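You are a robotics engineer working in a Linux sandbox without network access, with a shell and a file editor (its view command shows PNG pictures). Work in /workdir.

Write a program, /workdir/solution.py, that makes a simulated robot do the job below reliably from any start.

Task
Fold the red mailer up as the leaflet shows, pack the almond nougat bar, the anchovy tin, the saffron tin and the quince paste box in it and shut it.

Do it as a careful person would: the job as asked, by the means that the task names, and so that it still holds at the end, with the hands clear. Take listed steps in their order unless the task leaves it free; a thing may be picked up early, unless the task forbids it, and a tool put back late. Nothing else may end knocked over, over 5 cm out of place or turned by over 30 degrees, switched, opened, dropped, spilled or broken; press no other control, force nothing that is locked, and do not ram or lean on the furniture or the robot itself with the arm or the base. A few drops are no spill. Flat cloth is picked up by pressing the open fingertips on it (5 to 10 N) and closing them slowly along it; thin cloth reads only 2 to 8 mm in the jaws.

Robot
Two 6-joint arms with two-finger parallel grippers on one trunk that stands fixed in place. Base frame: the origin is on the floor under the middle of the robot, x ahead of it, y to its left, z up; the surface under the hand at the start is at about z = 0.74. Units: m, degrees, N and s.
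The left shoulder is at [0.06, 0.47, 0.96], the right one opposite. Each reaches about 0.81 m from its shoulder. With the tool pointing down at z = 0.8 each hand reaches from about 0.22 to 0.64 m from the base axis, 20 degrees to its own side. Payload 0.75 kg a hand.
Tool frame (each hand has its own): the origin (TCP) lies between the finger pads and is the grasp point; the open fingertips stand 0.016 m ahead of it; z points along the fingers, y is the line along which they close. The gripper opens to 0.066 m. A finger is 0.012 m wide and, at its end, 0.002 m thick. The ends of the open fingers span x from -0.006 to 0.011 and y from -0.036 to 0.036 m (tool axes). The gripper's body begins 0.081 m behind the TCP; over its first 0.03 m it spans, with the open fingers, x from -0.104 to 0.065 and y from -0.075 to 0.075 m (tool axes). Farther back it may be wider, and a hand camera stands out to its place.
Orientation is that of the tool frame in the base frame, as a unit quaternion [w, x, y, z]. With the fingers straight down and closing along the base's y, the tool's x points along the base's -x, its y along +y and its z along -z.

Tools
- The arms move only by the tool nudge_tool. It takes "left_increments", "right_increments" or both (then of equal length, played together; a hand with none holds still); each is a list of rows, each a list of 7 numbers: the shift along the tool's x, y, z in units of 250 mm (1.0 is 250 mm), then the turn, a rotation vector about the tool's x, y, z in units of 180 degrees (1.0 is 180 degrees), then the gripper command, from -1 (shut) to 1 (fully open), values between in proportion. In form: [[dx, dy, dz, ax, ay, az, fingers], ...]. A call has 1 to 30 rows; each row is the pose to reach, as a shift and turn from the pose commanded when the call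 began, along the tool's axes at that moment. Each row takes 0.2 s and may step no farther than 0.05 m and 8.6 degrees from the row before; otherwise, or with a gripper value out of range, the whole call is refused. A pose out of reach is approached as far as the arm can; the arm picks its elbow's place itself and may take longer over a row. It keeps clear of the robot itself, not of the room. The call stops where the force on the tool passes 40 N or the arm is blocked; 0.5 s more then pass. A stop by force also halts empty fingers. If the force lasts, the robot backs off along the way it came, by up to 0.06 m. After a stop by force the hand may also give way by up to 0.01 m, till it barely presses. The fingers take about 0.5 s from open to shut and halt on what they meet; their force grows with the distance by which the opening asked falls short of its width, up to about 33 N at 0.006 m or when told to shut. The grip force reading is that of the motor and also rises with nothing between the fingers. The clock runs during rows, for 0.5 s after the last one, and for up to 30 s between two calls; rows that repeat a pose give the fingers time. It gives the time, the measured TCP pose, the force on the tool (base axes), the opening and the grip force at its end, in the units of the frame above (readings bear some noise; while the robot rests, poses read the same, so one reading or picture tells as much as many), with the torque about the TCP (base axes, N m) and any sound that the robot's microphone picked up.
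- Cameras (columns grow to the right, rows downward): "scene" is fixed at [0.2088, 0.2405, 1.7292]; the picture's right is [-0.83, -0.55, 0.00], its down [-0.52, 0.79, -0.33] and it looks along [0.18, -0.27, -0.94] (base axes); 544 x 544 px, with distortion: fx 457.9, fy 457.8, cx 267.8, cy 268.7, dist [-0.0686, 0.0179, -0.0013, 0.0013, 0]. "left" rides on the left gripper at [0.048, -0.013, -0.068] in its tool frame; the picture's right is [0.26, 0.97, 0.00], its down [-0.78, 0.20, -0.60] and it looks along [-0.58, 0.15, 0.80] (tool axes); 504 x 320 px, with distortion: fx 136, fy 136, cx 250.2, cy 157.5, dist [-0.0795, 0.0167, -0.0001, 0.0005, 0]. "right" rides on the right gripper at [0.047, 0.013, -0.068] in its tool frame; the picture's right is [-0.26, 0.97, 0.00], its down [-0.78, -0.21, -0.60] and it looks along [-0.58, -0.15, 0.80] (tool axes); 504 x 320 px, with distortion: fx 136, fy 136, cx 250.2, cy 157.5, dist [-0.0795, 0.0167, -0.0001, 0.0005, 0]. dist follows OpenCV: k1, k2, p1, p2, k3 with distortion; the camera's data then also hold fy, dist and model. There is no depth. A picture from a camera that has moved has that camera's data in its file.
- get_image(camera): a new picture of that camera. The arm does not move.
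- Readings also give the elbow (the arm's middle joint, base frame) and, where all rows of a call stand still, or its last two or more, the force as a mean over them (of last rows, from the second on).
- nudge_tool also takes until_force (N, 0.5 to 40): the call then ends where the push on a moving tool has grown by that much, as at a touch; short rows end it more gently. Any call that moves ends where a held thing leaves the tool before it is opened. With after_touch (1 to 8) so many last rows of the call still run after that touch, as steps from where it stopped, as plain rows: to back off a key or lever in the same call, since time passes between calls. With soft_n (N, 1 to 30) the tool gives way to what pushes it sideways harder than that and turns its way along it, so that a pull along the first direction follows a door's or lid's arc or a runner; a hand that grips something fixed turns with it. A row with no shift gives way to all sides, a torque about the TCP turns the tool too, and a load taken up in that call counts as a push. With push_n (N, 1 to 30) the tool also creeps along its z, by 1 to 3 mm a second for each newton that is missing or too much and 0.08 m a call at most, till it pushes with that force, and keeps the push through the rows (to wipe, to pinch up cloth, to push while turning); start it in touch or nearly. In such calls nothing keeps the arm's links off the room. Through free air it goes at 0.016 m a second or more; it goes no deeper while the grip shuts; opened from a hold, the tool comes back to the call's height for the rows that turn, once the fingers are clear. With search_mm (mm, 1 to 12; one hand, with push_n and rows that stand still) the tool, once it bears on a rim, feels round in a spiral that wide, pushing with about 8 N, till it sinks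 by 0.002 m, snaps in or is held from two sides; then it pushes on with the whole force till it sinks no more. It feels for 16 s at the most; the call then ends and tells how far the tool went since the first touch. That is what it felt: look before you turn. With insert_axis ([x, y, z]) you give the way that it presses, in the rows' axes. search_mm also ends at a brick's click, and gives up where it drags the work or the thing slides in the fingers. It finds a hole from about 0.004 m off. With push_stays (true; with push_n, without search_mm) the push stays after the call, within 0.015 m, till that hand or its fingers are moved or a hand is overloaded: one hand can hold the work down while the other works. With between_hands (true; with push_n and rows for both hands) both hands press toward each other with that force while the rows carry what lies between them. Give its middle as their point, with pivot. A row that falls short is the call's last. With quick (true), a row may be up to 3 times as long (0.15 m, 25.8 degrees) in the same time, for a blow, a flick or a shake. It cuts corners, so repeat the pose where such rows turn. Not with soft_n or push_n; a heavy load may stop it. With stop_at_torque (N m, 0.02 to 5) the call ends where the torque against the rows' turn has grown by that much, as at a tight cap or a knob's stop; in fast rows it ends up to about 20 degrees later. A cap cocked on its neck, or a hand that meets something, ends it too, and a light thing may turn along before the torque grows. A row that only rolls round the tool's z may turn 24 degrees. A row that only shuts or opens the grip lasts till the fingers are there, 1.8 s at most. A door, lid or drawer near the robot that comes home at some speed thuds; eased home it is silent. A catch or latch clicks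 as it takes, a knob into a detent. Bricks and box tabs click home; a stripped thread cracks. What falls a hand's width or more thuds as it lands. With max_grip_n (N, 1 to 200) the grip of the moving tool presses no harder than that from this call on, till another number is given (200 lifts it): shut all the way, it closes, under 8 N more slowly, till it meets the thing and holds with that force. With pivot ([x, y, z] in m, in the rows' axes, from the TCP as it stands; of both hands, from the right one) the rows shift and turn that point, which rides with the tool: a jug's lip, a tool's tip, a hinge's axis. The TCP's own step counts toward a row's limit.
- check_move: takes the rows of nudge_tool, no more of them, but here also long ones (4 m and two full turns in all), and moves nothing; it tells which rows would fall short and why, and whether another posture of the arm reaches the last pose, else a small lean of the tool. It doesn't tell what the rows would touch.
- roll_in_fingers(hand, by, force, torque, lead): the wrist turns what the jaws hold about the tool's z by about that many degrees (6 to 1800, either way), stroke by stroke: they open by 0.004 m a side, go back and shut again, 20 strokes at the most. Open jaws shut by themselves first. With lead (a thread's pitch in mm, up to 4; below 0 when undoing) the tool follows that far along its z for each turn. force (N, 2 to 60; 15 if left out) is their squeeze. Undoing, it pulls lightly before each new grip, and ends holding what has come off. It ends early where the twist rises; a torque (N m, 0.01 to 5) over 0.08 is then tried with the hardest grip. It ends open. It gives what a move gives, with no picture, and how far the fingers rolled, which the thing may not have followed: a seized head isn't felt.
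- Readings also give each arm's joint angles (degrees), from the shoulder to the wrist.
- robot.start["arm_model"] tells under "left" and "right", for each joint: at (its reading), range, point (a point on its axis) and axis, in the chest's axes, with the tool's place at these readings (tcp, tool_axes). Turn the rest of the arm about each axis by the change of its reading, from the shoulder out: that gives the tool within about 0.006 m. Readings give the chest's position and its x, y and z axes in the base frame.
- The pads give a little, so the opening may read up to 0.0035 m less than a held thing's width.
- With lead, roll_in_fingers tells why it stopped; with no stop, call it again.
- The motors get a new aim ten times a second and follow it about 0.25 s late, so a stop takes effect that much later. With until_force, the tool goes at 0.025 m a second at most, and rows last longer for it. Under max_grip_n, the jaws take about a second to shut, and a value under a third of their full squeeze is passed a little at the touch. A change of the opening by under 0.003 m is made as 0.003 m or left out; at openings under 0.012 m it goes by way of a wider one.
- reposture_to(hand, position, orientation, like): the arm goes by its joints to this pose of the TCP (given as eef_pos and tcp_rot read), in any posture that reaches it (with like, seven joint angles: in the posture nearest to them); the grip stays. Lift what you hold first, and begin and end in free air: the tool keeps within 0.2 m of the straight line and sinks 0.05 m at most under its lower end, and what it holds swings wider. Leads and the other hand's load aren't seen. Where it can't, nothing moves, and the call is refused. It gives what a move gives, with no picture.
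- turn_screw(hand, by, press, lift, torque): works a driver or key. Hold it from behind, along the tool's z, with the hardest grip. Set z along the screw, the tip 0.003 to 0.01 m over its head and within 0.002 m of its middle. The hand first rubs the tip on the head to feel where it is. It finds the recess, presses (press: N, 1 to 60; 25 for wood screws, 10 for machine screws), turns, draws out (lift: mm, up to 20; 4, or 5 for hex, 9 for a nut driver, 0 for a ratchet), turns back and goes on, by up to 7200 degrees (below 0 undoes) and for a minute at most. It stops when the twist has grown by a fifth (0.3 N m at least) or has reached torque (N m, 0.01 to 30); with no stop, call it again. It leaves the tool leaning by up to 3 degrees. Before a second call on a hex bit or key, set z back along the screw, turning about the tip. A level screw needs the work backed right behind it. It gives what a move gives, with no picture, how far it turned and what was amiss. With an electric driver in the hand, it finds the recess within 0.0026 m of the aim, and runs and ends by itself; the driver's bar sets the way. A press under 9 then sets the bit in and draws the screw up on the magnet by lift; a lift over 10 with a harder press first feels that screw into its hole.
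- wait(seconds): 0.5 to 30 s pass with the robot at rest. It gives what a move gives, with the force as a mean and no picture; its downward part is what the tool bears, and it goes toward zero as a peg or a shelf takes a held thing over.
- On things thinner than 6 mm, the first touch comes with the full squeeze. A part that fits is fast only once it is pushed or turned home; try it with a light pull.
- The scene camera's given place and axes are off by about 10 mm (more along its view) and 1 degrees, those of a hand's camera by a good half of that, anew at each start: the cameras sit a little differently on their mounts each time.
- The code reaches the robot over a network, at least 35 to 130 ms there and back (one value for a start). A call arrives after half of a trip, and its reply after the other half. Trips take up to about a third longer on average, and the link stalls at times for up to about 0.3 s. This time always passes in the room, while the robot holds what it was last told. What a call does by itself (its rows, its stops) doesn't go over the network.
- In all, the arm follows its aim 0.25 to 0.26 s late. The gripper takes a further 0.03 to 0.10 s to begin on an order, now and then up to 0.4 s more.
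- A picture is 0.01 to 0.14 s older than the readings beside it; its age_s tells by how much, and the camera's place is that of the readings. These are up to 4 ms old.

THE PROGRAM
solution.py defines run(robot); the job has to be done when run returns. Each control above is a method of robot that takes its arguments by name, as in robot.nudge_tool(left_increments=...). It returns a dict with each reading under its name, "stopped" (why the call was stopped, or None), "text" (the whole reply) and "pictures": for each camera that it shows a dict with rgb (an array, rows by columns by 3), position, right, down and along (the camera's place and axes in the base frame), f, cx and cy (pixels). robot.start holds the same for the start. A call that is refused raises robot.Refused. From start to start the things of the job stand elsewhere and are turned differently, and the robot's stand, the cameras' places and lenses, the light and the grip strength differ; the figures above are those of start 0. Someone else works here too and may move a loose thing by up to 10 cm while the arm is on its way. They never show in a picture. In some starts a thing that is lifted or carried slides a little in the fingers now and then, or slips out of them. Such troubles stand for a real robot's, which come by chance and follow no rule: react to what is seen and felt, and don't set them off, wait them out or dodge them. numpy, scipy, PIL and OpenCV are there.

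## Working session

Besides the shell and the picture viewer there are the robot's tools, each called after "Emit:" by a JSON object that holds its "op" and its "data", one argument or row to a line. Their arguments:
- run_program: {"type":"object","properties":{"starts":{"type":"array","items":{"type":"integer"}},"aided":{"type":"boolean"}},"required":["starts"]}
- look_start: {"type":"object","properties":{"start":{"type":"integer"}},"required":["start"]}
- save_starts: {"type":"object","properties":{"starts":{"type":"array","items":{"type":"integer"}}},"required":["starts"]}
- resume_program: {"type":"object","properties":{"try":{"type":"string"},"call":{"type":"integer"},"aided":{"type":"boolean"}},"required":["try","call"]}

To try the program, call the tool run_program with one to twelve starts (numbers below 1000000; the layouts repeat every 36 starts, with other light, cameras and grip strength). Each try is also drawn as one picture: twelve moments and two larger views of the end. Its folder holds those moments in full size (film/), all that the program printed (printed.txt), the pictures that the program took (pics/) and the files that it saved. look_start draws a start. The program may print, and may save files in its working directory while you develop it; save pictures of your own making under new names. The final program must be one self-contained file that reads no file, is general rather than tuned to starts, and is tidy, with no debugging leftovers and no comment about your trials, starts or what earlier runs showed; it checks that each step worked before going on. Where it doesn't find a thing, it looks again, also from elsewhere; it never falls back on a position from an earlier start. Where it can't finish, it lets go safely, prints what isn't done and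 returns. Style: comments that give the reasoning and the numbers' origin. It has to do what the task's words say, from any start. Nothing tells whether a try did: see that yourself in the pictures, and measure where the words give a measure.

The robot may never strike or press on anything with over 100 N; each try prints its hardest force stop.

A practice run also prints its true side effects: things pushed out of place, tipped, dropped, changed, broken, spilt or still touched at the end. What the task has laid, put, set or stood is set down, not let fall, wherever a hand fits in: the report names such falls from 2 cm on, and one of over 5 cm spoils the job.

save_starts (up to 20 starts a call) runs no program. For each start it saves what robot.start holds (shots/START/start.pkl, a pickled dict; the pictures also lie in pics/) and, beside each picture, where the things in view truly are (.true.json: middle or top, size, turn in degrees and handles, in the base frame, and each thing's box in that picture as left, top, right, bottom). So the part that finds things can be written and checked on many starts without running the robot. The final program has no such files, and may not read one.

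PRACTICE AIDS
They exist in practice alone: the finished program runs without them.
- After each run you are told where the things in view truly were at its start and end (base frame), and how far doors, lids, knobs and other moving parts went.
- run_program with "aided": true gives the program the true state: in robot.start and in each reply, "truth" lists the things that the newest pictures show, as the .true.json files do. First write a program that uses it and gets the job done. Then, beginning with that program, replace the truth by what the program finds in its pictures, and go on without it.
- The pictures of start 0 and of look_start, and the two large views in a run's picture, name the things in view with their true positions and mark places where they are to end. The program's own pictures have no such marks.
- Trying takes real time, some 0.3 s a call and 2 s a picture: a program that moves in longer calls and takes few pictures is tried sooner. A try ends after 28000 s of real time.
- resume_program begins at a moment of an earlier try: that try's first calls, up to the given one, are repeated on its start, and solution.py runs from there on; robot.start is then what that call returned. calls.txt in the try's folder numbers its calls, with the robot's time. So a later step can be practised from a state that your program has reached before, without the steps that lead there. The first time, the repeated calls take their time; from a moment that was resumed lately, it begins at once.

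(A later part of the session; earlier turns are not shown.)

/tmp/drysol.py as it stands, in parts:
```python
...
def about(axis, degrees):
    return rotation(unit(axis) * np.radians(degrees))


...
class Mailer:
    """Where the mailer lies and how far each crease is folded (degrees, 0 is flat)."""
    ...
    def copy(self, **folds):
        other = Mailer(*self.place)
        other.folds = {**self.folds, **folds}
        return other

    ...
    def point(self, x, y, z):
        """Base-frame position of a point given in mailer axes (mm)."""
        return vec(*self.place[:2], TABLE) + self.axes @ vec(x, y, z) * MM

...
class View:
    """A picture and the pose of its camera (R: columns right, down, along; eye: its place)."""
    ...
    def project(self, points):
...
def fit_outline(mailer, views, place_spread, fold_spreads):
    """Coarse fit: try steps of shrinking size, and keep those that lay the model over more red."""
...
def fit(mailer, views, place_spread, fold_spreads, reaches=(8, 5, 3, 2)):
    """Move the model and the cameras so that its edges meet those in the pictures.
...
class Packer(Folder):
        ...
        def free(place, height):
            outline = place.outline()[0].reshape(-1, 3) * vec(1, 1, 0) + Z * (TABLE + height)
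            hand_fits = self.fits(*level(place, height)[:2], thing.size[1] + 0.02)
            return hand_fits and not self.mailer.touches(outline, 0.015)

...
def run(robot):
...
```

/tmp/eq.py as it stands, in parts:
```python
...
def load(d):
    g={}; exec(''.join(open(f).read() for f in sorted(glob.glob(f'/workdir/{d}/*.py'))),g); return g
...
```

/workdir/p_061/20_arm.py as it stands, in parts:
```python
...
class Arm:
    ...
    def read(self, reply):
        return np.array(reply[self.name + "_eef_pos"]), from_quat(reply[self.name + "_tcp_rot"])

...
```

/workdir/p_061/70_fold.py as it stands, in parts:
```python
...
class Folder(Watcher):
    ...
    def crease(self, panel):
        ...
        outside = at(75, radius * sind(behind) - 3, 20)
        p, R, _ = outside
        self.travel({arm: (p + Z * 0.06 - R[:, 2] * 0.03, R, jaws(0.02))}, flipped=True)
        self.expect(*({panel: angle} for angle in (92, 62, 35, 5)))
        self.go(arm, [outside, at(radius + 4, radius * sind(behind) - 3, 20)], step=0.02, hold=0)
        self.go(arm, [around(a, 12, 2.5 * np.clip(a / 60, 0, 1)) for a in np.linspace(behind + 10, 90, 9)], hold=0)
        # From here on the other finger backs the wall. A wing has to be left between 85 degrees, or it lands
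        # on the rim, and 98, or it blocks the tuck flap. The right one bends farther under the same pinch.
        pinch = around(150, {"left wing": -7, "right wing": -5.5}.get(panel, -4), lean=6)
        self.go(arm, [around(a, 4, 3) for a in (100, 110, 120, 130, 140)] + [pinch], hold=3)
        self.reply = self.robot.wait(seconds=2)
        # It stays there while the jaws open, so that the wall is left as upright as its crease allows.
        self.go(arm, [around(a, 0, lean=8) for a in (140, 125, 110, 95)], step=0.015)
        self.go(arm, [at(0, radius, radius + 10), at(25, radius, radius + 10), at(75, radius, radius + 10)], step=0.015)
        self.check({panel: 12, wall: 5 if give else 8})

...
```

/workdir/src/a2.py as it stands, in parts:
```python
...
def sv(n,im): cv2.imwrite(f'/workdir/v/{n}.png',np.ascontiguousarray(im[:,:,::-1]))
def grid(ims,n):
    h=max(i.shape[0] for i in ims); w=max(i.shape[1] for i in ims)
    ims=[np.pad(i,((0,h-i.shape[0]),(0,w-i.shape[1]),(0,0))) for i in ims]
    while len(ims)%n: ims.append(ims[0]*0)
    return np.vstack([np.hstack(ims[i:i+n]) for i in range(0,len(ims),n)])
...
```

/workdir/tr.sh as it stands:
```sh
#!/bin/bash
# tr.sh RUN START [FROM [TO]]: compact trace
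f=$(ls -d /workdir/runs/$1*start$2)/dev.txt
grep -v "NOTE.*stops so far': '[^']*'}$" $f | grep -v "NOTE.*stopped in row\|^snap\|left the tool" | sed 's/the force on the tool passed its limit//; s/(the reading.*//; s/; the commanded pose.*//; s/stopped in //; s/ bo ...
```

View /workdir/v/a.png

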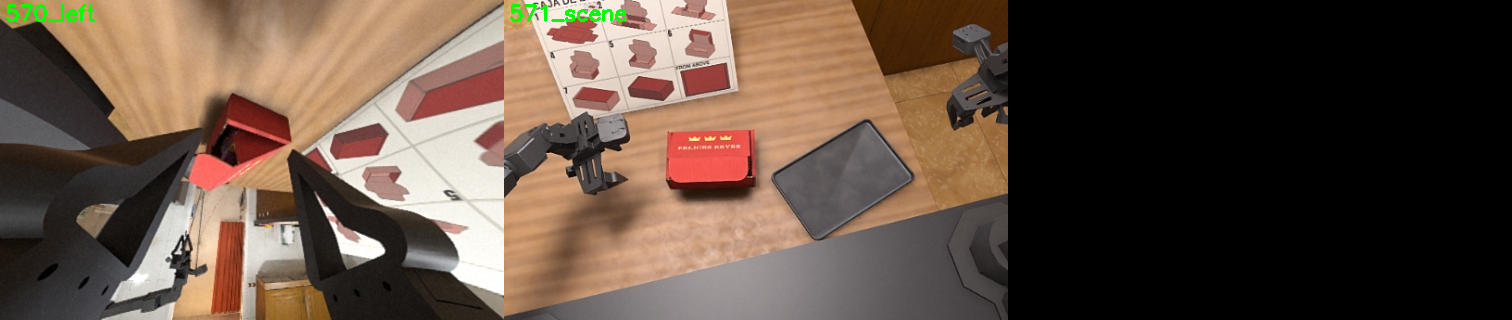

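```bash
cd /workdir && cat > zoom.py <<'E'
import sys,glob,cv2,numpy as np,os
ims=[]
for a in sys.argv[1:]:
    if '_start' in a: run=a; continue
    f=glob.glob(f'/workdir/runs/{run}/pics/{int(a):03d}_*.png')[0]; im=cv2.imread(f)
    b,g,r=[im[...,i].astype(int) for i in range(3)]; m=((r>1.9*g)&(r>1.7*b)&(abs(g-b)<0.2*r)&(r>70)).astype(np.uint8)
    n,lab,st,ce=cv2.connectedComponentsWithStats(cv2.dilate(m,np.ones((5,5))))
    c0=np.array([250,140]) if 'scene' not in f else np.array([220,260])
    k=1+np.argmax(st[1:,4]/(1+(np.linalg.norm(ce[1:]-c0,axis=1)/60)**2)); cx,cy=ce[k]; h=75 if 'right' not in f else 120
    im=cv2.getRectSubPix(im,(2*h,2*h),(cx,cy)); im=cv2.resize(im,(390,390),interpolation=cv2.INTER_CUBIC)
    im=(255*(im/255.)**0.75).astype(np.uint8)
    cv2.putText(im,run[-3:]+' '+os.path.basename(f)[:-4],(5,20),0,0.6,(0,255,0),2); ims.append(im)
while len(ims)%4: ims.append(np.zeros_like(ims[0]))
cv2.imwrite('/workdir/v/a.png',np.vstack([np.hstack(ims[i:i+4]) for i in range(0,len(ims),4)]))
E
python3 zoom.py 061_start273 517 518 534 535 546 547 558 559 061_start272 527 528 544 545 562 563 586 587
```

```text
(no output)
```

View /workdir/v/a.png

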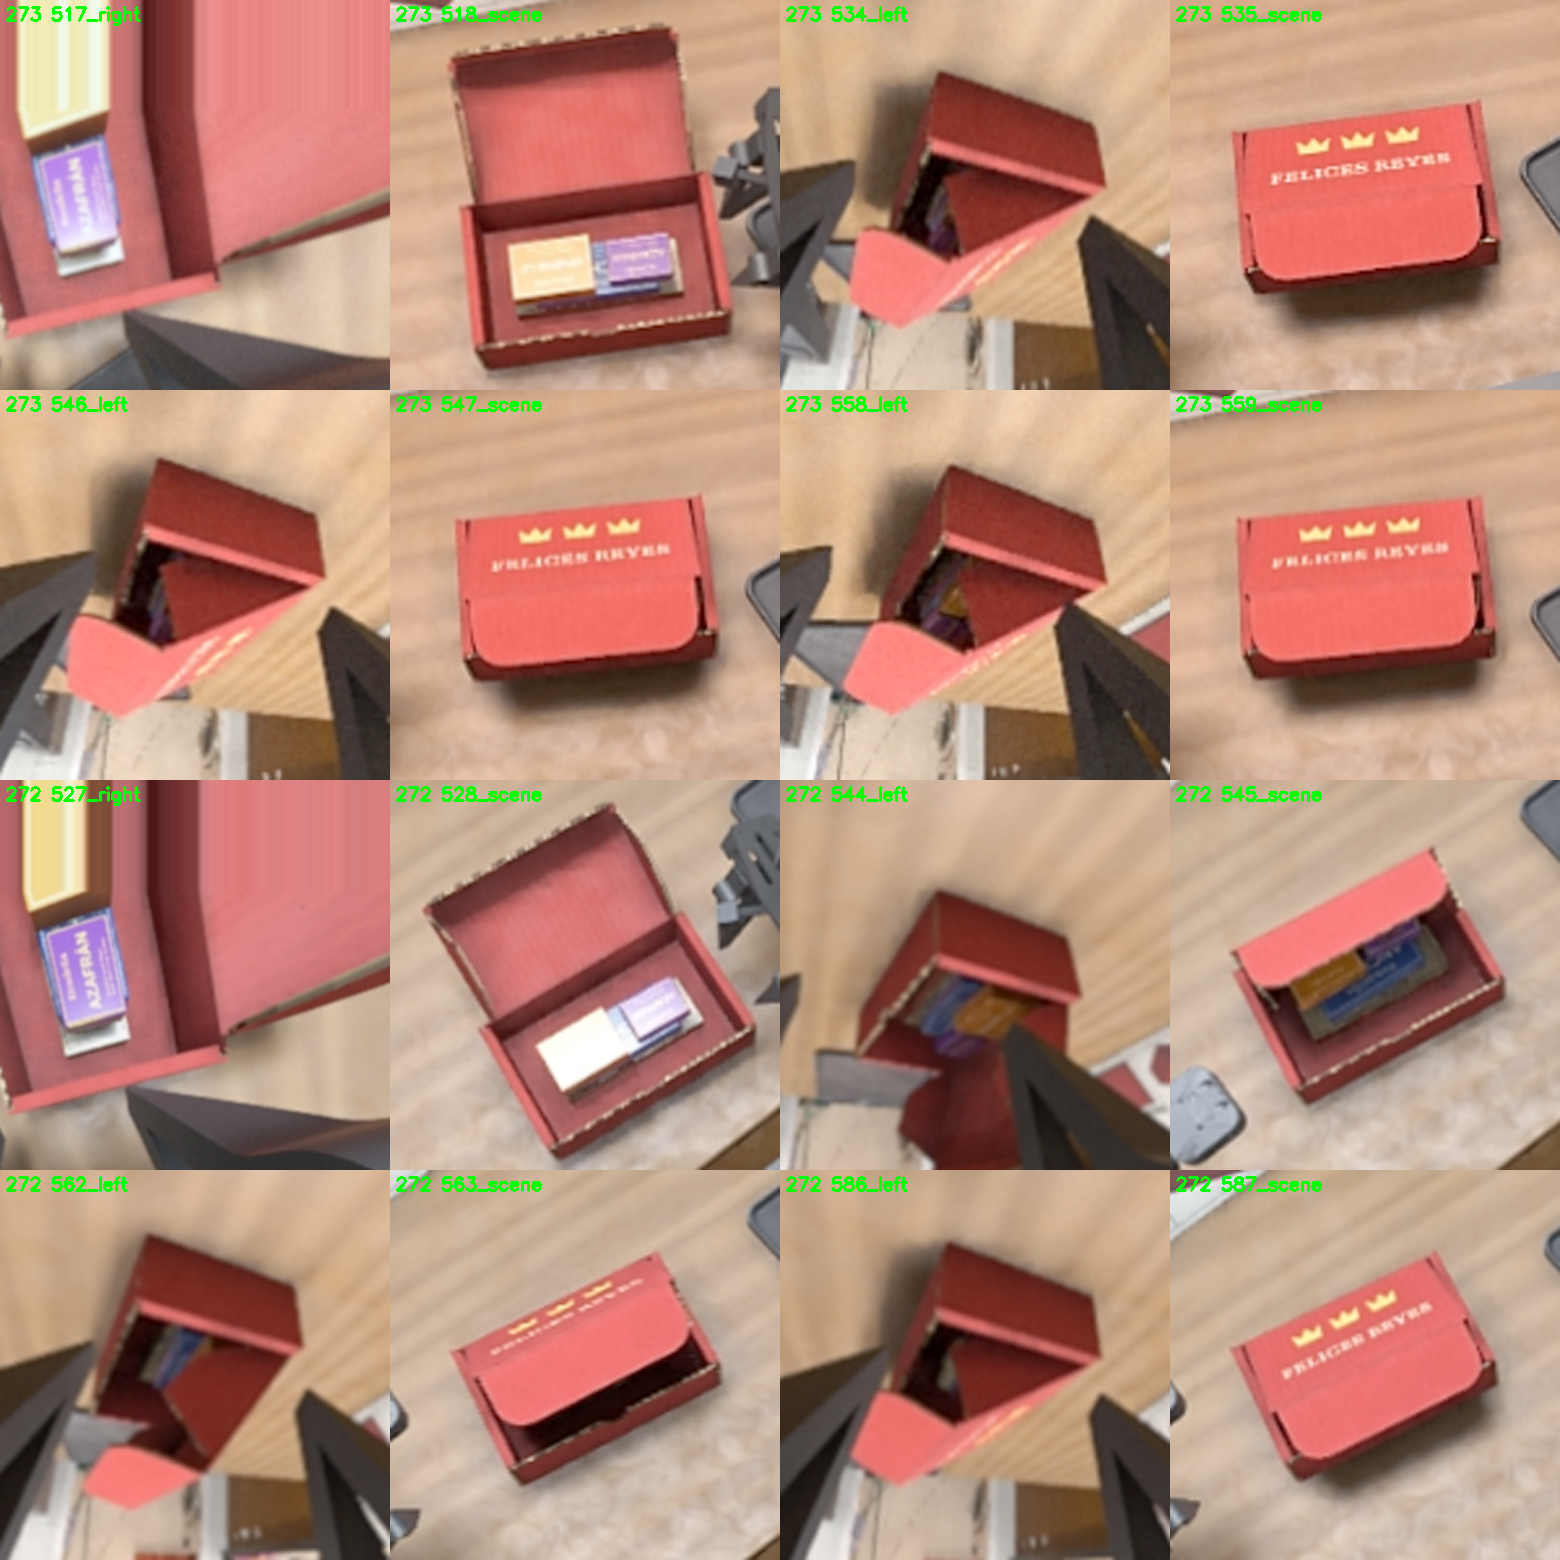

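```bash
cd /workdir && for d in runs/05[4569]_start*; do f=$d/dev.txt; [ -f $f ] || continue; echo -n "$(basename $d | sed s/_start/_/) "; awk '/>[0-9]+ open_lid/{o=1;next} o&&/survey/{s=$0; sub(/.*ag [0-9.]* /,"",s); printf "[%s] ", s; o=0} />[0-9]+ shut_lid/{c=1} c&&/hold_down|survey/{gsub(/ box /," "); s=$0; sub(/.*ag [0-9.]* /,"",s); printf "| %s %s %s %s ", $3,$4,$5, ($2=="survey"?s:"")}' $f | cut -c1-220; echo; done | grep -v '^$'; python3 - <<'E'
import cv2,numpy as np,glob
for run,ns in (('273',(518,535,547,559,571)),('272',(528,545,563,575,587)),('274',None)):
    fs=sorted(glob.glob(f'/workdir/runs/061_start{run}/pics/*_scene.png'))[-7:]
    ims=[cv2.resize(cv2.imread(f)[130:370,110:350],(300,300)) for f in fs[(-2 if run=='274' else -6):]]
    print(run,[f[-13:] for f in fs])
    globals()['r'+run]=ims
cv2.imwrite('/workdir/v/a.png',np.vstack([np.hstack(r273[1:]),np.hstack([r272[0]]+r272[2:])]))
E
ls runs/061_start273/film runs/061_start272/film | paste -sd' '
```

```text
054_144 
054_146 
054_151 
054_154 
054_156 
054_157 
054_159 
054_162 
054_169 
054_171 
054_173 
054_175 
055_183 
055_184 
055_185 
055_186 
055_188 
055_194 
055_196 
055_201 
055_204 
055_210 
055_212 
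055_215 
056_217 
056_225 
056_227 
056_233 
056_235 
056_236 
056_238 
056_239 
056_242 
056_244 
056_247 
056_249 
059_1002 
059_1003 
059_1011 
059_1017 
059_1021 
059_1023 
059_1026 
059_1028 
059_1029 
059_235 
059_236 
059_249 
273 ['485_scene.png', '506_scene.png', '518_scene.png', '535_scene.png', '547_scene.png', '559_scene.png', '571_scene.png']
272 ['516_scene.png', '528_scene.png', '545_scene.png', '548_scene.png', '563_scene.png', '575_scene.png', '587_scene.png']
274 ['372_scene.png', '390_scene.png', '411_scene.png', '432_scene.png', '453_scene.png', '465_scene.png', '482_scene.png']
runs/061_start272/film: 00_0s.png 01_56s.png 02_127s.png 03_214s.png 04_338s.png 05_541s.png 06_623s.png 07_762s.png 08_898s.png 09_1052s.png 10_1238s.png 11_1290s.png  runs/061_start273/film: 00_0s.png 01_79s.png 02_125s.png 03_224s.png 04_370s.png 05_537s.png 06_617s.png 07_759s.png 08_849s.png 09_1051s.png 10_1158s.png 11_1248s.png
```

View /workdir/v/a.png

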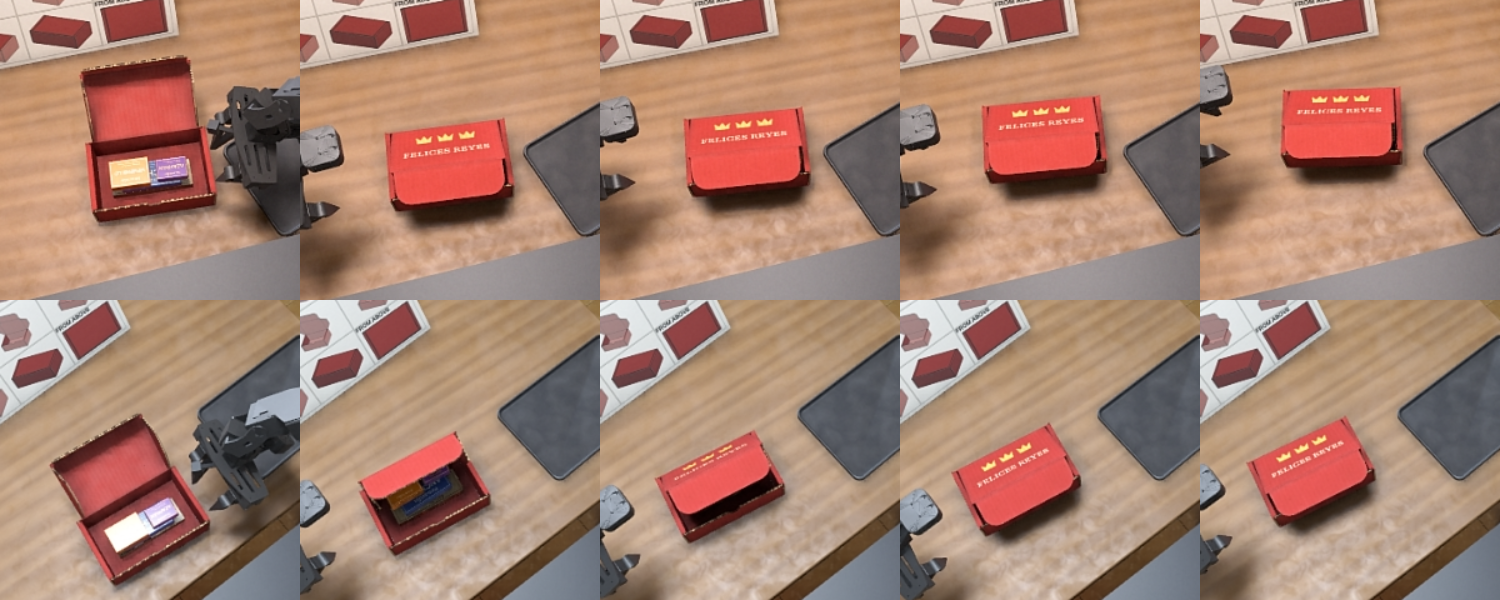

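```bash
cd /workdir && ./tr.sh 059 236 300 | grep -v "anchovy\|almond\|quince\|saffron" | tail -22; for d in runs/05[4569]_start*; do f=$d/dev.txt; [ -f $f ] || continue; echo -n "$(basename $d | sed s/_start/_/) "; awk '/#[0-9]+ (fold_tuck_flap|open_lid)/{o=1;next} o&&/survey/&&/(tuck|T) [5-9]/{s=$0; sub(/.*ag [0-9.]* /,"",s); printf "[%s] ", s; o=0} /#[0-9]+ (close_up|shut_lid)/{c=1} c&&/hold_down|survey/{gsub(/ box /," "); s=$0; sub(/.*ag [0-9.]* /,"",s); printf "| %s %s %s %s ", $3,$4,$5, ($2=="survey"?s:"")}' $f | cut -c1-200; echo; done | grep -v '^$'
```

```text
  #300 survey 0.350 0.053 -5 err 1 -0 1 ag 0.71 
  #304 hold_down 0.350 0.053 -5 err 2 4 1 ag 0.66 
  #318 survey 0.348 0.053 -5 TILT 1 err 2 -2 1 ag 0.81 LW 89/93, RR 94/80, RI 86/100
#318 fold_tuck_flap t=774
  #322 open_lid 0.348 0.053 -5 err -0 1 0 ag 0.82 RR 94/80, RI 86/100
  #329 survey 0.346 0.053 -4 err 2 0 0 ag 0.79 RR 95/80, RI 86/100
  #345 carry 0.345 0.050 -4 err -0 2 0 ag 0.74 lid -50/-49, tuck 80/82, RR 94/80, RI 86/100
  #365 carry 0.345 0.051 -4 err 1 3 0 ag 0.72 RR 94/80, RI 86/100
  #385 carry 0.345 0.051 -4 err 1 1 0 ag 0.70 RR 94/80, RI 86/100
  #405 carry 0.345 0.051 -4 err 2 2 0 ag 0.71 RR 94/80, RI 86/100
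#412 close_up t=950
  #417 hold_down 0.345 0.051 -4 err 2 2 0 ag 0.71 RR 94/80, RI 86/100
  #433 survey 0.337 0.052 -4 err 0 -0 1 ag 0.82 lid 91/93, tuck 88/91, LW 89/99
#433 finish t=997
RESULT [] t 1015.3
real 4563 cpu 130
054_144 | 0.340 0.060 -4  [back 91/90, lid 91/93, tuck 89/88] | 0.335 0.064 -3 back 91/90, lid 91/93, tuck 89/88 
054_146 | 0.343 0.055 -5  [back 91/90, lid 91/94, tuck 89/89] | 0.337 0.059 -3 back 91/90, lid 91/94, tuck 89/89 
054_151 | 0.351 0.053 -5  [lid 91/92, tuck 88/88] | 0.341 0.057 -4 lid 91/92, tuck 88/88 
054_154 | 0.348 0.090 -5  [front 89/90, back 91/90, lid 91/90, tuck 88/88, LW 94/111] | 0.335 0.091 -5 front 89/90, back 91/90, lid 91/90, tuck 88/88, LW 94/111 
054_156 | 0.348 0.054 -5  [front 89/90, back 91/90, lid 91/94, tuck 89/88] | 0.347 0.058 -6 front 89/90, back 91/90, lid 91/94, tuck 89/88 
054_157 | 0.347 0.098 -5  [back 91/90, lid 91/94, tuck 88/88] | 0.335 0.101 -4 back 91/90, lid 91/94, tuck 88/88 
054_159 | 0.346 0.054 -6  [lid 91/94, tuck 88/87] | 0.335 0.058 -5 lid 91/94, tuck 88/87 
054_162 [tuck 69/69] [tuck 55/90] | 0.357 0.169 -5  | 0.357 0.169 -5  | 0.354 0.170 -5 back 91/90, lid 91/92, tuck 89/87 
054_169 [lid -49/-49, tuck 80/81] | 0.353 0.049 -6  | 0.345 0.050 -6 back 91/90, lid 91/93, tuck 89/88 
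054_171 | 0.344 0.061 -4  [back 91/90, lid 91/93, tuck 88/88] | 0.332 0.062 -3 back 91/90, lid 91/93, tuck 88/88 
054_173 [tuck 80/80] | 0.348 0.155 -5 front 89/90 | 0.348 0.155 -5  | 0.338 0.156 -4 lid 91/91, tuck 89/87 
054_175 [tuck 81/80] | 0.348 0.154 -4 LW 91/103 | 0.348 0.154 -4  | 0.335 0.157 -3 lid 91/95, tuck 88/88, LW 91/103 
055_183 [lid -52/-54, tuck 80/75, LR 91/80, LI 89/100] | 0.350 0.055 -5  | 0.343 0.059 -4 front 89/90, back 91/90, lid 91/95, tuck 89/88, LR 91/80, LI 89/100 
055_184 | 0.347 0.079 -5  [lid 91/94, tuck 88/88, LW 96/108] | 0.338 0.086 -1 lid 91/94, tuck 88/88, LW 96/108 
055_185 | 0.346 0.057 -4  [back 91/90, lid 91/94, tuck 88/88] | 0.334 0.059 -3 back 91/90, lid 91/94, tuck 88/88 
055_186 [tuck 81/82] | 0.346 0.158 -4  | 0.346 0.158 -4  | 0.332 0.162 -4 lid 91/94, tuck 88/88 
055_188 [lid -50/-49, tuck 80/79] | 0.339 0.055 -5  | 0.328 0.060 -4 back 91/90, lid 91/95, tuck 88/88 
055_194 | 0.340 0.065 -4  [back 91/90, lid 91/92, tuck 89/88] | 0.342 0.067 -5 back 91/90, lid 91/92, tuck 89/88 
055_196 | 0.354 0.049 -5  [lid 91/95, tuck 89/88, RW 96/98] | 0.344 0.052 -4 lid 91/95, tuck 89/88, RW 96/98 
055_201 [lid -51/-51, tuck 81/82] | 0.347 0.055 -5  | 0.335 0.057 -4 front 89/90, back 91/90, lid 91/93, tuck 88/88 
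055_204 [tuck 81/72] | 0.345 0.053 -4  | 0.334 0.056 -3 lid 91/95, tuck 88/88 
055_210 [lid -49/-48, tuck 81/81] | 0.352 0.055 1  | 0.347 0.058 2 back 91/90, lid 40/42, tuck 81/80, RW 94/96 | 0.361 0.060 3 lid 43/45, RW 90/96 | 0.377 0.061 2 lid 45/47, RW 88/96, RR 83/80 | 0.411 0.059 3
055_212 [lid -51/-51, tuck 81/82] | 0.339 0.055 -4  | 0.328 0.058 -3 back 91/90, lid 91/94, tuck 88/88 
055_215 | 0.344 0.090 -4  | 0.343 0.090 -4 lid 32/33, RW 88/95 [back 91/90, lid 37/88, tuck 81/90, RW 88/95] | 0.346 0.091 -3 back 91/90, lid 37/88, tuck 81/90, RW 88/95 
056_217 
056_225 
056_227 | 0.349 0.053 -4  [front 89/90, lid 91/94, tuck 88/88] | 0.338 0.058 -2 front 89/90, lid 91/94, tuck 88/88 
056_233 | 0.343 0.052 -5  | 0.343 0.052 -5  | 0.341 0.053 -5 back 91/90, lid 13/16, LW 88/94, RW 88/93 | 0.342 0.052 -5 lid 20/23 | 0.342 0.052 -5 LI 102/100 | 0.346 0.052 -4 lid 22/23, LR 78/80, RW 96/85 
056_235 | 0.348 0.063 -5  | 0.341 0.066 -5 lid 66/68, tuck 103/102, RW 89/95 [lid 80/80, tuck 98/91, RW 89/95] | 0.337 0.065 -5 lid 80/80, tuck 98/91, RW 89/95 | 0.359 0.021 -9 tuck 98/90 | 0.359 0.021 -9 RW 
056_236 
056_238 [lid -48/-14, LW 74/101] 
056_239 | 0.343 0.059 -6  [lid 91/90, tuck 88/91] | 0.331 0.062 -6 lid 91/90, tuck 88/91 
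056_242 | 0.343 0.062 -5  [front 89/90, lid 79/79, tuck 98/96, LW 92/99, RW 88/95] | 0.336 0.065 -5 front 89/90, lid 79/79, tuck 98/96, LW 92/99, RW 88/95 | 0.359 0.031 -9 lid 80/79, LW 92/99, RW 88/95, RR 83
056_244 | 0.339 0.065 -5  | 0.331 0.066 -5 front 89/90, lid 66/68, tuck 103/102 | 0.330 0.065 -3 lid 70/71 [lid 80/82, tuck 98/95] | 0.332 0.061 -3 lid 80/82, tuck 98/95 | 0.356 0.003 -6 RW 100/98 | 0.356 0.0
056_247 [tuck 81/80] | 0.349 0.154 -5  | 0.349 0.154 -5  | 0.292 0.160 0 lid 6/9, RW 86/78 | 0.292 0.160 0 RW 86/78 | 0.284 0.162 0 lid 79/81, tuck 98/91, RW 89/78 | 0.284 0.162 0 tuck 98/92, RW 89/78 | 0.284
056_249 
059_1002 | 0.356 0.051 0  [back 91/90, lid 86/89, tuck 93/88] | 0.345 0.055 2 back 91/90, lid 86/89, tuck 93/88 
059_1003 [tuck 81/81] 
059_1011 | 0.347 0.052 -4  [back 91/90, lid 91/94, tuck 89/88, LW 92/101] | 0.338 0.055 -3 back 91/90, lid 91/94, tuck 89/88, LW 92/101 
059_1017 | 0.344 0.056 -5  [lid 91/97, tuck 88/88] | 0.331 0.057 -5 lid 91/97, tuck 88/88 
059_1021 | 0.345 0.095 -4  [back 91/90, lid 91/92, tuck 88/87] | 0.332 0.100 -3 back 91/90, lid 91/92, tuck 88/87 
059_1023 | 0.345 0.061 -4  [lid 91/96, tuck 89/88] | 0.337 0.064 -2 lid 91/96, tuck 89/88 
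059_1026 [tuck 80/79] | 0.356 0.176 -4 back 90/90, lid -49/-56 | 0.356 0.176 -4  | 0.349 0.182 0 back 91/90, lid 91/94, tuck 89/88 
059_1028 | 0.349 0.055 -5  [back 91/90, lid 91/95, tuck 88/88] | 0.338 0.058 -5 back 91/90, lid 91/95, tuck 88/88 
059_1029 | 0.351 0.060 -5  [back 91/90, lid 51/52, tuck 55/65] | 0.359 0.060 -6 back 91/90, lid 51/52, tuck 55/65 | 0.382 0.057 -8 lid 53/55, tuck 55/63 | 0.405 0.056 -9 tuck 55/64 | 0.428 0.054 -10 tuck 55/64
059_235 | 0.350 0.058 -5  [lid 91/94, tuck 88/88] | 0.338 0.060 -5 lid 91/94, tuck 88/88 
059_236 | 0.345 0.051 -4  [lid 91/93, tuck 88/91, LW 89/99] | 0.337 0.052 -4 lid 91/93, tuck 88/91, LW 89/99 
059_249 | 0.348 0.080 -5  [back 91/90, lid 91/94, tuck 88/89] | 0.335 0.084 -4 back 91/90, lid 91/94, tuck 88/89 
```

```bash
cd /workdir && sed -n '/^def fit/,$p' p/50_view.py && sed -n '/^class View/,/def project/p' p/50_view.py && sed -n '/def pressing/,/^$/p;/def command/,/^$/p' p/20_arm.py && cat p/00_head.py && grep -n "TIP\b" p/10_math.py p/20_arm.py | head -3; for s in 272 273 274 277 278 279 280 282 283; do echo $s $(ls runs/061_start$s/pics | grep png | sed 's/.png//; s/_left/L/; s/_right/R/; s/_scene/S/' | tail -62); done; python3 -c "import mujoco" ; python3 -c "import numba"; which gcc cc g++
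```

```text
def fit_outline(mailer, views, place_spread, fold_spreads):
    """Coarse fit: try steps of shrinking size, and keep those that lay the model over more red."""
    spreads = np.r_[place_spread, list(fold_spreads.values())]
    start = np.r_[mailer.place, [mailer.folds[name] for name in fold_spreads]]

    def score(x):
        values = start + x * spreads
        mailer.place = values[:3]
        mailer.folds.update(zip(fold_spreads, values[3:]))
        corners = mailer.corners()
        return sum(view.overlap(corners) for view in views) - 0.002 * x @ x

    x, random = np.zeros(len(start)), np.random.default_rng(0)
    best = score(x)
    for size in np.geomspace(1, 0.08, 10):
        for step in np.vstack([np.eye(len(x)), random.normal(size=(len(x), len(x))) / np.sqrt(len(x))]) * size:
            for sign in (1, -1):
                while (tried := score(x + sign * step)) > best:
                    x, best = x + sign * step, tried
    return score(x)


def fit(mailer, views, place_spread, fold_spreads, reaches=(8, 5, 3, 2)):
    """Move the model and the cameras so that its edges meet those in the pictures.

    place_spread (m, m, degrees), fold_spreads (degrees by crease) and each view's `spread`
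    (m, radians) say how far each may be off beforehand. Returns, by panel, how many edge
    points should show and how many were met, and the information matrix of the unknowns."""
    free = [NAMES.index(name) for name in fold_spreads]
    spreads = np.r_[place_spread, list(fold_spreads.values()), np.concatenate([np.repeat(v.spread, 3) for v in views])]
    moved = np.zeros(len(spreads))
    for reach in reaches:
        _, _, pivots, axes = mailer.frames()
        rows, misses, shown, met = [], [], np.zeros(len(NAMES)), np.zeros(len(NAMES))
        for i, view in enumerate(views):
            owners, found, off, points, gains = view.match(mailer, reach)
            np.add.at(shown, owners, 1)
            np.add.at(met, owners[found & (np.abs(off) < 1.5)], 1)
            owners, off, points, gains = owners[found], off[found], points[found], gains[found]
            J = np.zeros((len(off), len(spreads)))
            J[:, :2] = gains[:, :2]
            for column, crease in enumerate([0] + free, 2):
                J[:, column] = (np.cross(axes[crease], points - pivots[crease]) * gains).sum(1) \
                    * CARRIES[owners, crease] * np.pi / 180
            first = 3 + len(free) + 6 * i
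            J[:, first:first + 6] = -np.c_[gains, np.cross(points - view.eye, gains)]
            rows.append(J * spreads)
            misses.append(off)
        J, miss, step = np.vstack(rows), np.concatenate(misses), np.zeros(len(spreads))
        for scale in np.geomspace(reach, max(0.5, reach / 6), 8):
            # Neighbouring points err together, so each counts as no better than a pixel.
            weights = 1 / (1 + ((miss - J @ step) / scale) ** 2) ** 2 / max(1, reach / 3) ** 2
            information = J.T @ (J * weights[:, None]) + np.eye(len(spreads))
            step = np.linalg.solve(information, J.T @ (miss * weights) - moved)
        moved += step
        step = step * spreads
        mailer.place += step[:3]
        for name, change in zip(fold_spreads, step[3:]):
            mailer.folds[name] += change
        for view, twist in zip(views, step[3 + len(free):].reshape(-1, 6)):
            view.shift(twist)
    return shown, met, information / np.outer(spreads + 1e-12, spreads + 1e-12)


class Fit:
    """The mailer's model fitted to some pictures, and how well they bear it out."""

    def __init__(self, mailer, views, folds, moved):
        self.mailer, views = mailer.copy(), [copy.copy(view) for view in views]
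        overlap = fit_outline(self.mailer, views, (moved, moved, moved * 400), folds)
        narrower = {name: max(3, spread / 2) for name, spread in folds.items()}
        shown, met, _ = fit(self.mailer, views, (0.004, 0.004, 2), narrower, (9, 6, 4, 2, 2))
        # The share of edges found is about 0.75 for a panel that is where the model has it, and 0.25 otherwise.
        self.agreement = met.sum() / max(shown.sum(), 60)
        self.support = dict(zip(NAMES, met / np.maximum(shown, 12)))
        self.score = met.sum() - shown.sum() / 2 + 500 * overlap


def search_around(mailer, views):
    """A copy of the model at the place within 14 cm and 60 degrees where it covers the most red."""
    corners = (mailer.corners() - mailer.point(0, 0, 0)) @ mailer.axes
    shifts = np.arange(-7, 8) * 0.02

    def covered(place):
        moved = corners @ about(Z, place[2]).T + vec(*place[:2], TABLE)
        return sum(view.overlap(moved) for view in views)

    found = mailer.copy()
    places = (mailer.place + vec(x, y, yaw) for x in shifts for y in shifts for yaw in range(-60, 61, 15))
    found.place = max(places, key=covered)
    return found
class View:
    """A picture and the pose of its camera (R: columns right, down, along; eye: its place)."""

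    def __init__(self, picture):
        self.rgb = picture["rgb"]
        self.R = squared_up(np.column_stack([picture["right"], picture["down"], picture["along"]]))
        self.eye = np.array(picture["position"], float)
        self.lens = np.array([[picture["f"], 0, picture["cx"]], [0, picture["fy"], picture["cy"]], [0, 0, 1]])
        self.dist = np.array(picture["dist"], float)
        colour = cv2.GaussianBlur(self.rgb.astype(np.float32), (0, 0), 0.6) + 6
        r, g, b = np.moveaxis(colour, -1, 0)
        # Wood, greys and white have green halfway between red and blue; the board has far less.
        lack, total, bright = r - 2 * g + b, r + g + b, colour.max(-1)
        board = (lack / total)[(lack > 0.1 * total) & (bright > 70)]
        # Overexposed, it turns pink: red stops at the top of its range, and green comes up toward it.
        full = np.minimum(total * (np.median(board) if len(board) > 200 else 0.2), np.maximum(0.9 * (261 - g), 30))
        self.red = np.clip(lack / full, 0, 1)
        # The grippers are dark, and the arms have next to no colour.
        self.dark = ((bright < 48) & (r - g < 18)) | ((bright < 85) & (self.red < 0.6) & (r - b < 0.25 * r))
        self.strength = np.ptp(colour, axis=-1) / bright
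        # An upright face is half as bright as one that looks up.
        shine = np.maximum(r, 1.8 * g * self.red)
        self.light = np.clip(2 * shine / np.percentile(np.append(shine[self.red > 0.8], 200), 95) - 1, -0.3, 1)
        votes = np.where(self.dark | (self.strength < 0.12), -0.05, np.clip(2 * self.red - 1, -1, 1))
        votes = np.dstack([votes, np.maximum(votes, 0) * np.clip(self.light - 0.5, -0.5, 0.5)]).astype(np.float32)
        self.votes = cv2.resize(votes, None, fx=0.5, fy=0.5, interpolation=cv2.INTER_AREA)
        self.votes /= max(np.maximum(self.votes[..., 0], 0).sum(), 1500)
        self.lab = cv2.cvtColor(colour / 261, cv2.COLOR_RGB2Lab)
        self.lab_layers = cv2.split(self.lab)
        self.free = np.pad(np.ones(np.array(r.shape) - 6, np.float32), 3)     # where the robot isn't in the way

    def mask_fingers(self, p, R, opening):
        """Mark the two wedges that the fingers of the camera's own hand cover."""
        corners = np.array([(10, 0, 18), (10, 4, 18), (-4, -1, 18), (14, 16, 0), (-12, -1, 0)]) * MM + Y * opening / 2
        for side in (1, -1):
            *tip, outer, inner = self.project(p + corners * vec(1, side, 1) @ R.T)
            wedge = np.array([*tip, tip[1] + 40 * (outer - tip[1]), tip[2] + 40 * (inner - tip[2])])
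            cv2.fillConvexPoly(self.free, cv2.convexHull(np.round(wedge).astype(np.int32)), 0)

    def project(self, points):
    def command(self, q, way):
        """What to ask of the joints so that they come to rest at q, turning that way.

    def pressing(self, p, R, force, point=TIP):
        """The pose to aim for so that the soft joints press with this force (N) at the pose given."""
        if not np.any(force):
            return p, R
        q = self.reach(p, R, self.aim)
        if q is None:
            raise Failed(f"the {self.name} hand can't reach {p.round(3)}")
        at, turned, points, axes = self.chain(q)
        return self.pose(q + np.cross(axes, at + turned @ point - points) @ force / STIFFNESS)

"""Fold the red mailer, pack the four treats in it and shut it.

The arms are soft and read some degrees wrong, so both are first calibrated on the flat blank.
The left hand then folds while the right one holds the mailer down; the mailer is turned round
for its second side, because the tray is in the way on the right. The right hand packs.
A model of the mailer is fitted to new pictures after every step, and the next step is always
the first one that this model shows to be undone."""
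import copy
p/20_arm.py:6:TIP = vec(0.0025, 0, 0.016)     # middle of the shut fingertips, tool axes
p/20_arm.py:101:    def pressing(self, p, R, force, point=TIP):
272 312L 313S 324L 325S 335L 346L 347S 350R 351S 364L 365S 376L 377S 381L 387L 388S 396R 398R 404R 405S 411R 417R 419R 425R 426S 432R 438R 440R 452L 453S 455R 457R 459R 465R 467R 473L 474S 476R 478R 480R 486R 488R 494R 495S 501R 507R 509R 515R 516S 522R 527R 528S 544L 545S 547L 548S 562L 563S 574L 575S 586L 587S
273 242S 260L 261S 269L 278L 279S 282R 283S 297L 298S 309L 310S 314L 323L 336L 337S 347L 348S 361L 362S 370L 381L 382S 385R 386S 401L 402S 413L 414S 418L 424L 425S 434R 436R 442R 443S 449R 455R 457R 463R 464S 470R 476R 478R 484R 485S 491R 497R 499R 505R 506S 512R 517R 518S 534L 535S 546L 547S 558L 559S 570L 571S
274 148S 162L 163S 175L 176S 180L 190L 201L 202S 218L 219S 226L 235L 236S 239R 240S 256L 257S 268L 269S 273L 282L 293L 294S 309L 310S 321L 322S 330L 340L 341S 344R 345S 360L 361S 365L 371L 372S 381R 383R 389R 390S 396R 402R 404R 410R 411S 417R 423R 425R 431R 432S 438R 444R 446R 452R 453S 459R 464R 465S 481L 482S
277 190S 194L 204L 215L 216S 232L 233S 240L 249L 250S 253R 254S 268L 269S 280L 281S 285L 294L 305L 306S 321L 322S 333L 334S 341L 352L 353S 356R 357S 372L 373S 386L 387S 391L 397L 398S 407R 409R 415R 416S 422R 429R 431R 437R 438S 444R 450R 452R 458R 459S 465R 472R 474R 485R 487R 493R 494S 500R 505R 506S 522L 523S
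278 222L 223S 227L 236L 237S 240R 241S 255L 256S 268L 269S 273L 282L 293L 294S 304L 305S 316L 317S 324L 335L 336S 339R 340S 353L 354S 358L 364L 365S 373R 375R 381L 382S 384R 386R 388R 394R 396R 405R 408R 414R 415S 421R 427R 429R 435R 436S 442R 448R 450R 456R 457S 463R 469R 471R 477R 478S 484R 489R 490S 506L 507S
279 191S 195L 205L 218L 219S 237L 238S 246L 255L 256S 259R 260S 274L 275S 286L 287S 291L 300L 303L 313L 324L 325S 335L 336S 350L 351S 359L 370L 371S 374R 375S 390L 391S 395L 401L 402S 412R 414R 420R 421S 427R 434R 436R 442R 443S 449R 455R 457R 466R 468R 475R 476S 482R 488R 490R 496R 497S 503R 508R 509S 525L 526S
280 161S 175L 176S 188L 189S 193L 203L 214L 215S 227L 228S 235L 244L 245S 248R 249S 263L 264S 275L 276S 280L 289L 300L 301S 311L 312S 323L 324S 331L 342L 343S 346R 347S 360L 361S 365L 371L 372S 380R 382R 388R 389S 395R 401R 403R 409R 410S 416R 422R 424R 430R 431S 437R 443R 445R 451R 452S 458R 463R 464S 481L 482S
282 149S 163L 164S 176L 177S 181L 191L 202L 203S 215L 216S 223L 232L 233S 236R 237S 251L 252S 264L 265S 269L 278L 289L 290S 300L 301S 314L 315S 323L 334L 335S 338R 339S 354L 355S 359L 365L 366S 375R 377R 383R 384S 390R 396R 398R 404R 405S 411R 417R 419R 425R 426S 432R 438R 440R 446R 447S 453R 458R 459S 475L 476S
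283 267S 271L 280L 291L 292S 307L 308S 322L 323S 331L 341L 342S 345R 346S 361L 362S 366L 372L 373S 380L 387L 388S 393R 395R 409L 411L 418L 419S 421R 423R 425R 432L 434L 440L 441S 447L 453R 455R 470L 472L 478L 479S 485L 492L 494L 500L 501S 507L 513R 515R 529L 531L 538L 539S 545L 549L 556L 557S 560R 561S 577L 578STraceback (most recent call last):
  File "<string>", line 1, in <module>
    import numba
ModuleNotFoundError: No module named 'numba'
which: no gcc in (/usr/local/sbin:/usr/local/bin:/usr/sbin:/usr/bin:/sbin:/bin)
which: no cc in (/usr/local/sbin:/usr/local/bin:/usr/sbin:/usr/bin:/sbin:/bin)
which: no g++ in (/usr/local/sbin:/usr/local/bin:/usr/sbin:/usr/bin:/sbin:/bin)
```

```bash
cd /workdir && export OMP_NUM_THREADS=1 && cat > src/un.py <<'E'
exec(open('/workdir/src/a2.py').read())
from PIL import Image
def UV(run,n):
    f=glob.glob(f'/workdir/runs/{run}/pics/{n:03d}_*.png')[0]; d=json.load(open(f[:-3]+'json')); d['rgb']=np.array(Image.open(f).convert('RGB'))
    v=View(d); v.spread=(0.012,0.018) if 'scene' in f else (0.012,0.05)
    if 'scene' in f: v.free[v.strength<0.2]=0
    else: v.free[cv2.dilate(v.dark.astype(np.uint8),np.ones((3,3)))>0]=0
    return v
BOX={'front':90,'back':90,**{f'{s} {k}':a for s in('left','right') for k,a in(('front ear',90),('back ear',90),('outer',90),('rim',80),('inner',99.5),('wing',90))}}
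def ufit(vs,m,folds):
    # each view first on its own (camera errors), then together
    for v in vs:
        mm=m.copy(); fit_outline(mm,[v],(0.02,0.02,5),{})
        turn=about(Z,m.place[2]-mm.place[2]); v.eye=m.point(0,0,0)+turn@(v.eye-mm.point(0,0,0)); v.R=turn@v.R
        fit(m.copy(),[v],(0,0,0),{k:s for k,s in folds.items()},(9,6,4,2,2))
    m=m.copy(); sh,met,_=fit(m,vs,(0,0,0),folds,(9,6,4,3,2,2,2)); return m,met.sum()/sh.sum()
E
cat > /tmp/t.py <<'E'
exec(open('/workdir/src/un.py').read()); ims=[]
for s,n,y in((272,387,.055),(273,424,.055),(274,371,.09),(277,397,.055),(278,364,.06),(279,401,.06),(280,371,.055),(282,365,.055),(283,372,.16)):
    best=None
    for t0 in(60,80):
        vs=[UV(f'061_start{s}',n),UV(f'061_start{s}',n+1)]
        m,ag=ufit(vs,Mailer(.348,y,-5).copy(**BOX,lid=-49,tuck=t0),{'lid':10,'tuck':12,'left wing':8,'right wing':8})
        if best is None or ag>best[0]: best=ag,m,vs
    ag,m,vs=best; print(s,round(ag,2),{k:round(m.folds[k]) for k in('lid','tuck','left wing','right wing')})
    v=vs[0]; c=v.project(m.point(70,0,90)); im=cv2.resize(cv2.getRectSubPix(v.rgb,(200,200),tuple(map(float,c))),(500,500),interpolation=cv2.INTER_CUBIC)
    im=(255*(im/255.)**.7).astype(np.uint8); cv2.putText(im,str(s),(4,20),0,.7,(255,255,0),2); ims.append(im)
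sv('a',grid(ims,3))
E
python3 /tmp/t.py; ./tr.sh 059 1029 325 360 | tail -12; sed -n 1,12p p/20_arm.py
```

```text
272 0.85 {'lid': -46, 'tuck': 72, 'left wing': 90, 'right wing': 91}
273 0.85 {'lid': -46, 'tuck': 72, 'left wing': 102, 'right wing': 94}
274 0.79 {'lid': -45, 'tuck': 54, 'left wing': 99, 'right wing': 89}
277 0.79 {'lid': -48, 'tuck': 67, 'left wing': 100, 'right wing': 89}
278 0.75 {'lid': -48, 'tuck': 82, 'left wing': 92, 'right wing': 95}
279 0.88 {'lid': -51, 'tuck': 82, 'left wing': 94, 'right wing': 100}
280 0.84 {'lid': -50, 'tuck': 81, 'left wing': 92, 'right wing': 93}
282 0.86 {'lid': -47, 'tuck': 81, 'left wing': 97, 'right wing': 100}
283 0.82 {'lid': -45, 'tuck': 68, 'left wing': 101, 'right wing': 93}
  #332 survey 0.352 0.059 -5 err 0 3 0 ag 0.80 
  #336 hold_down 0.352 0.059 -5 err -1 3 -0 ag 0.74 
  #352 survey 0.351 0.060 -5 err -1 1 1 ag 0.83 LW 94/95
#352 fold_tuck_flap t=850
  #356 open_lid 0.351 0.060 -5 err -2 0 0 ag 0.81 


# ---------------------------------------------------------------- arms

JOINTS = [0, 1, 3, 4, 5, 6]     # the readings list a seventh joint that never turns
TIP = vec(0.0025, 0, 0.016)     # middle of the shut fingertips, tool axes
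STIFFNESS = vec(50, 230, 200, 70, 37, 10)   # N m per radian, estimated from how far the joints give


class Arm:
    """Kinematics of one arm, and the errors of its readings.
```

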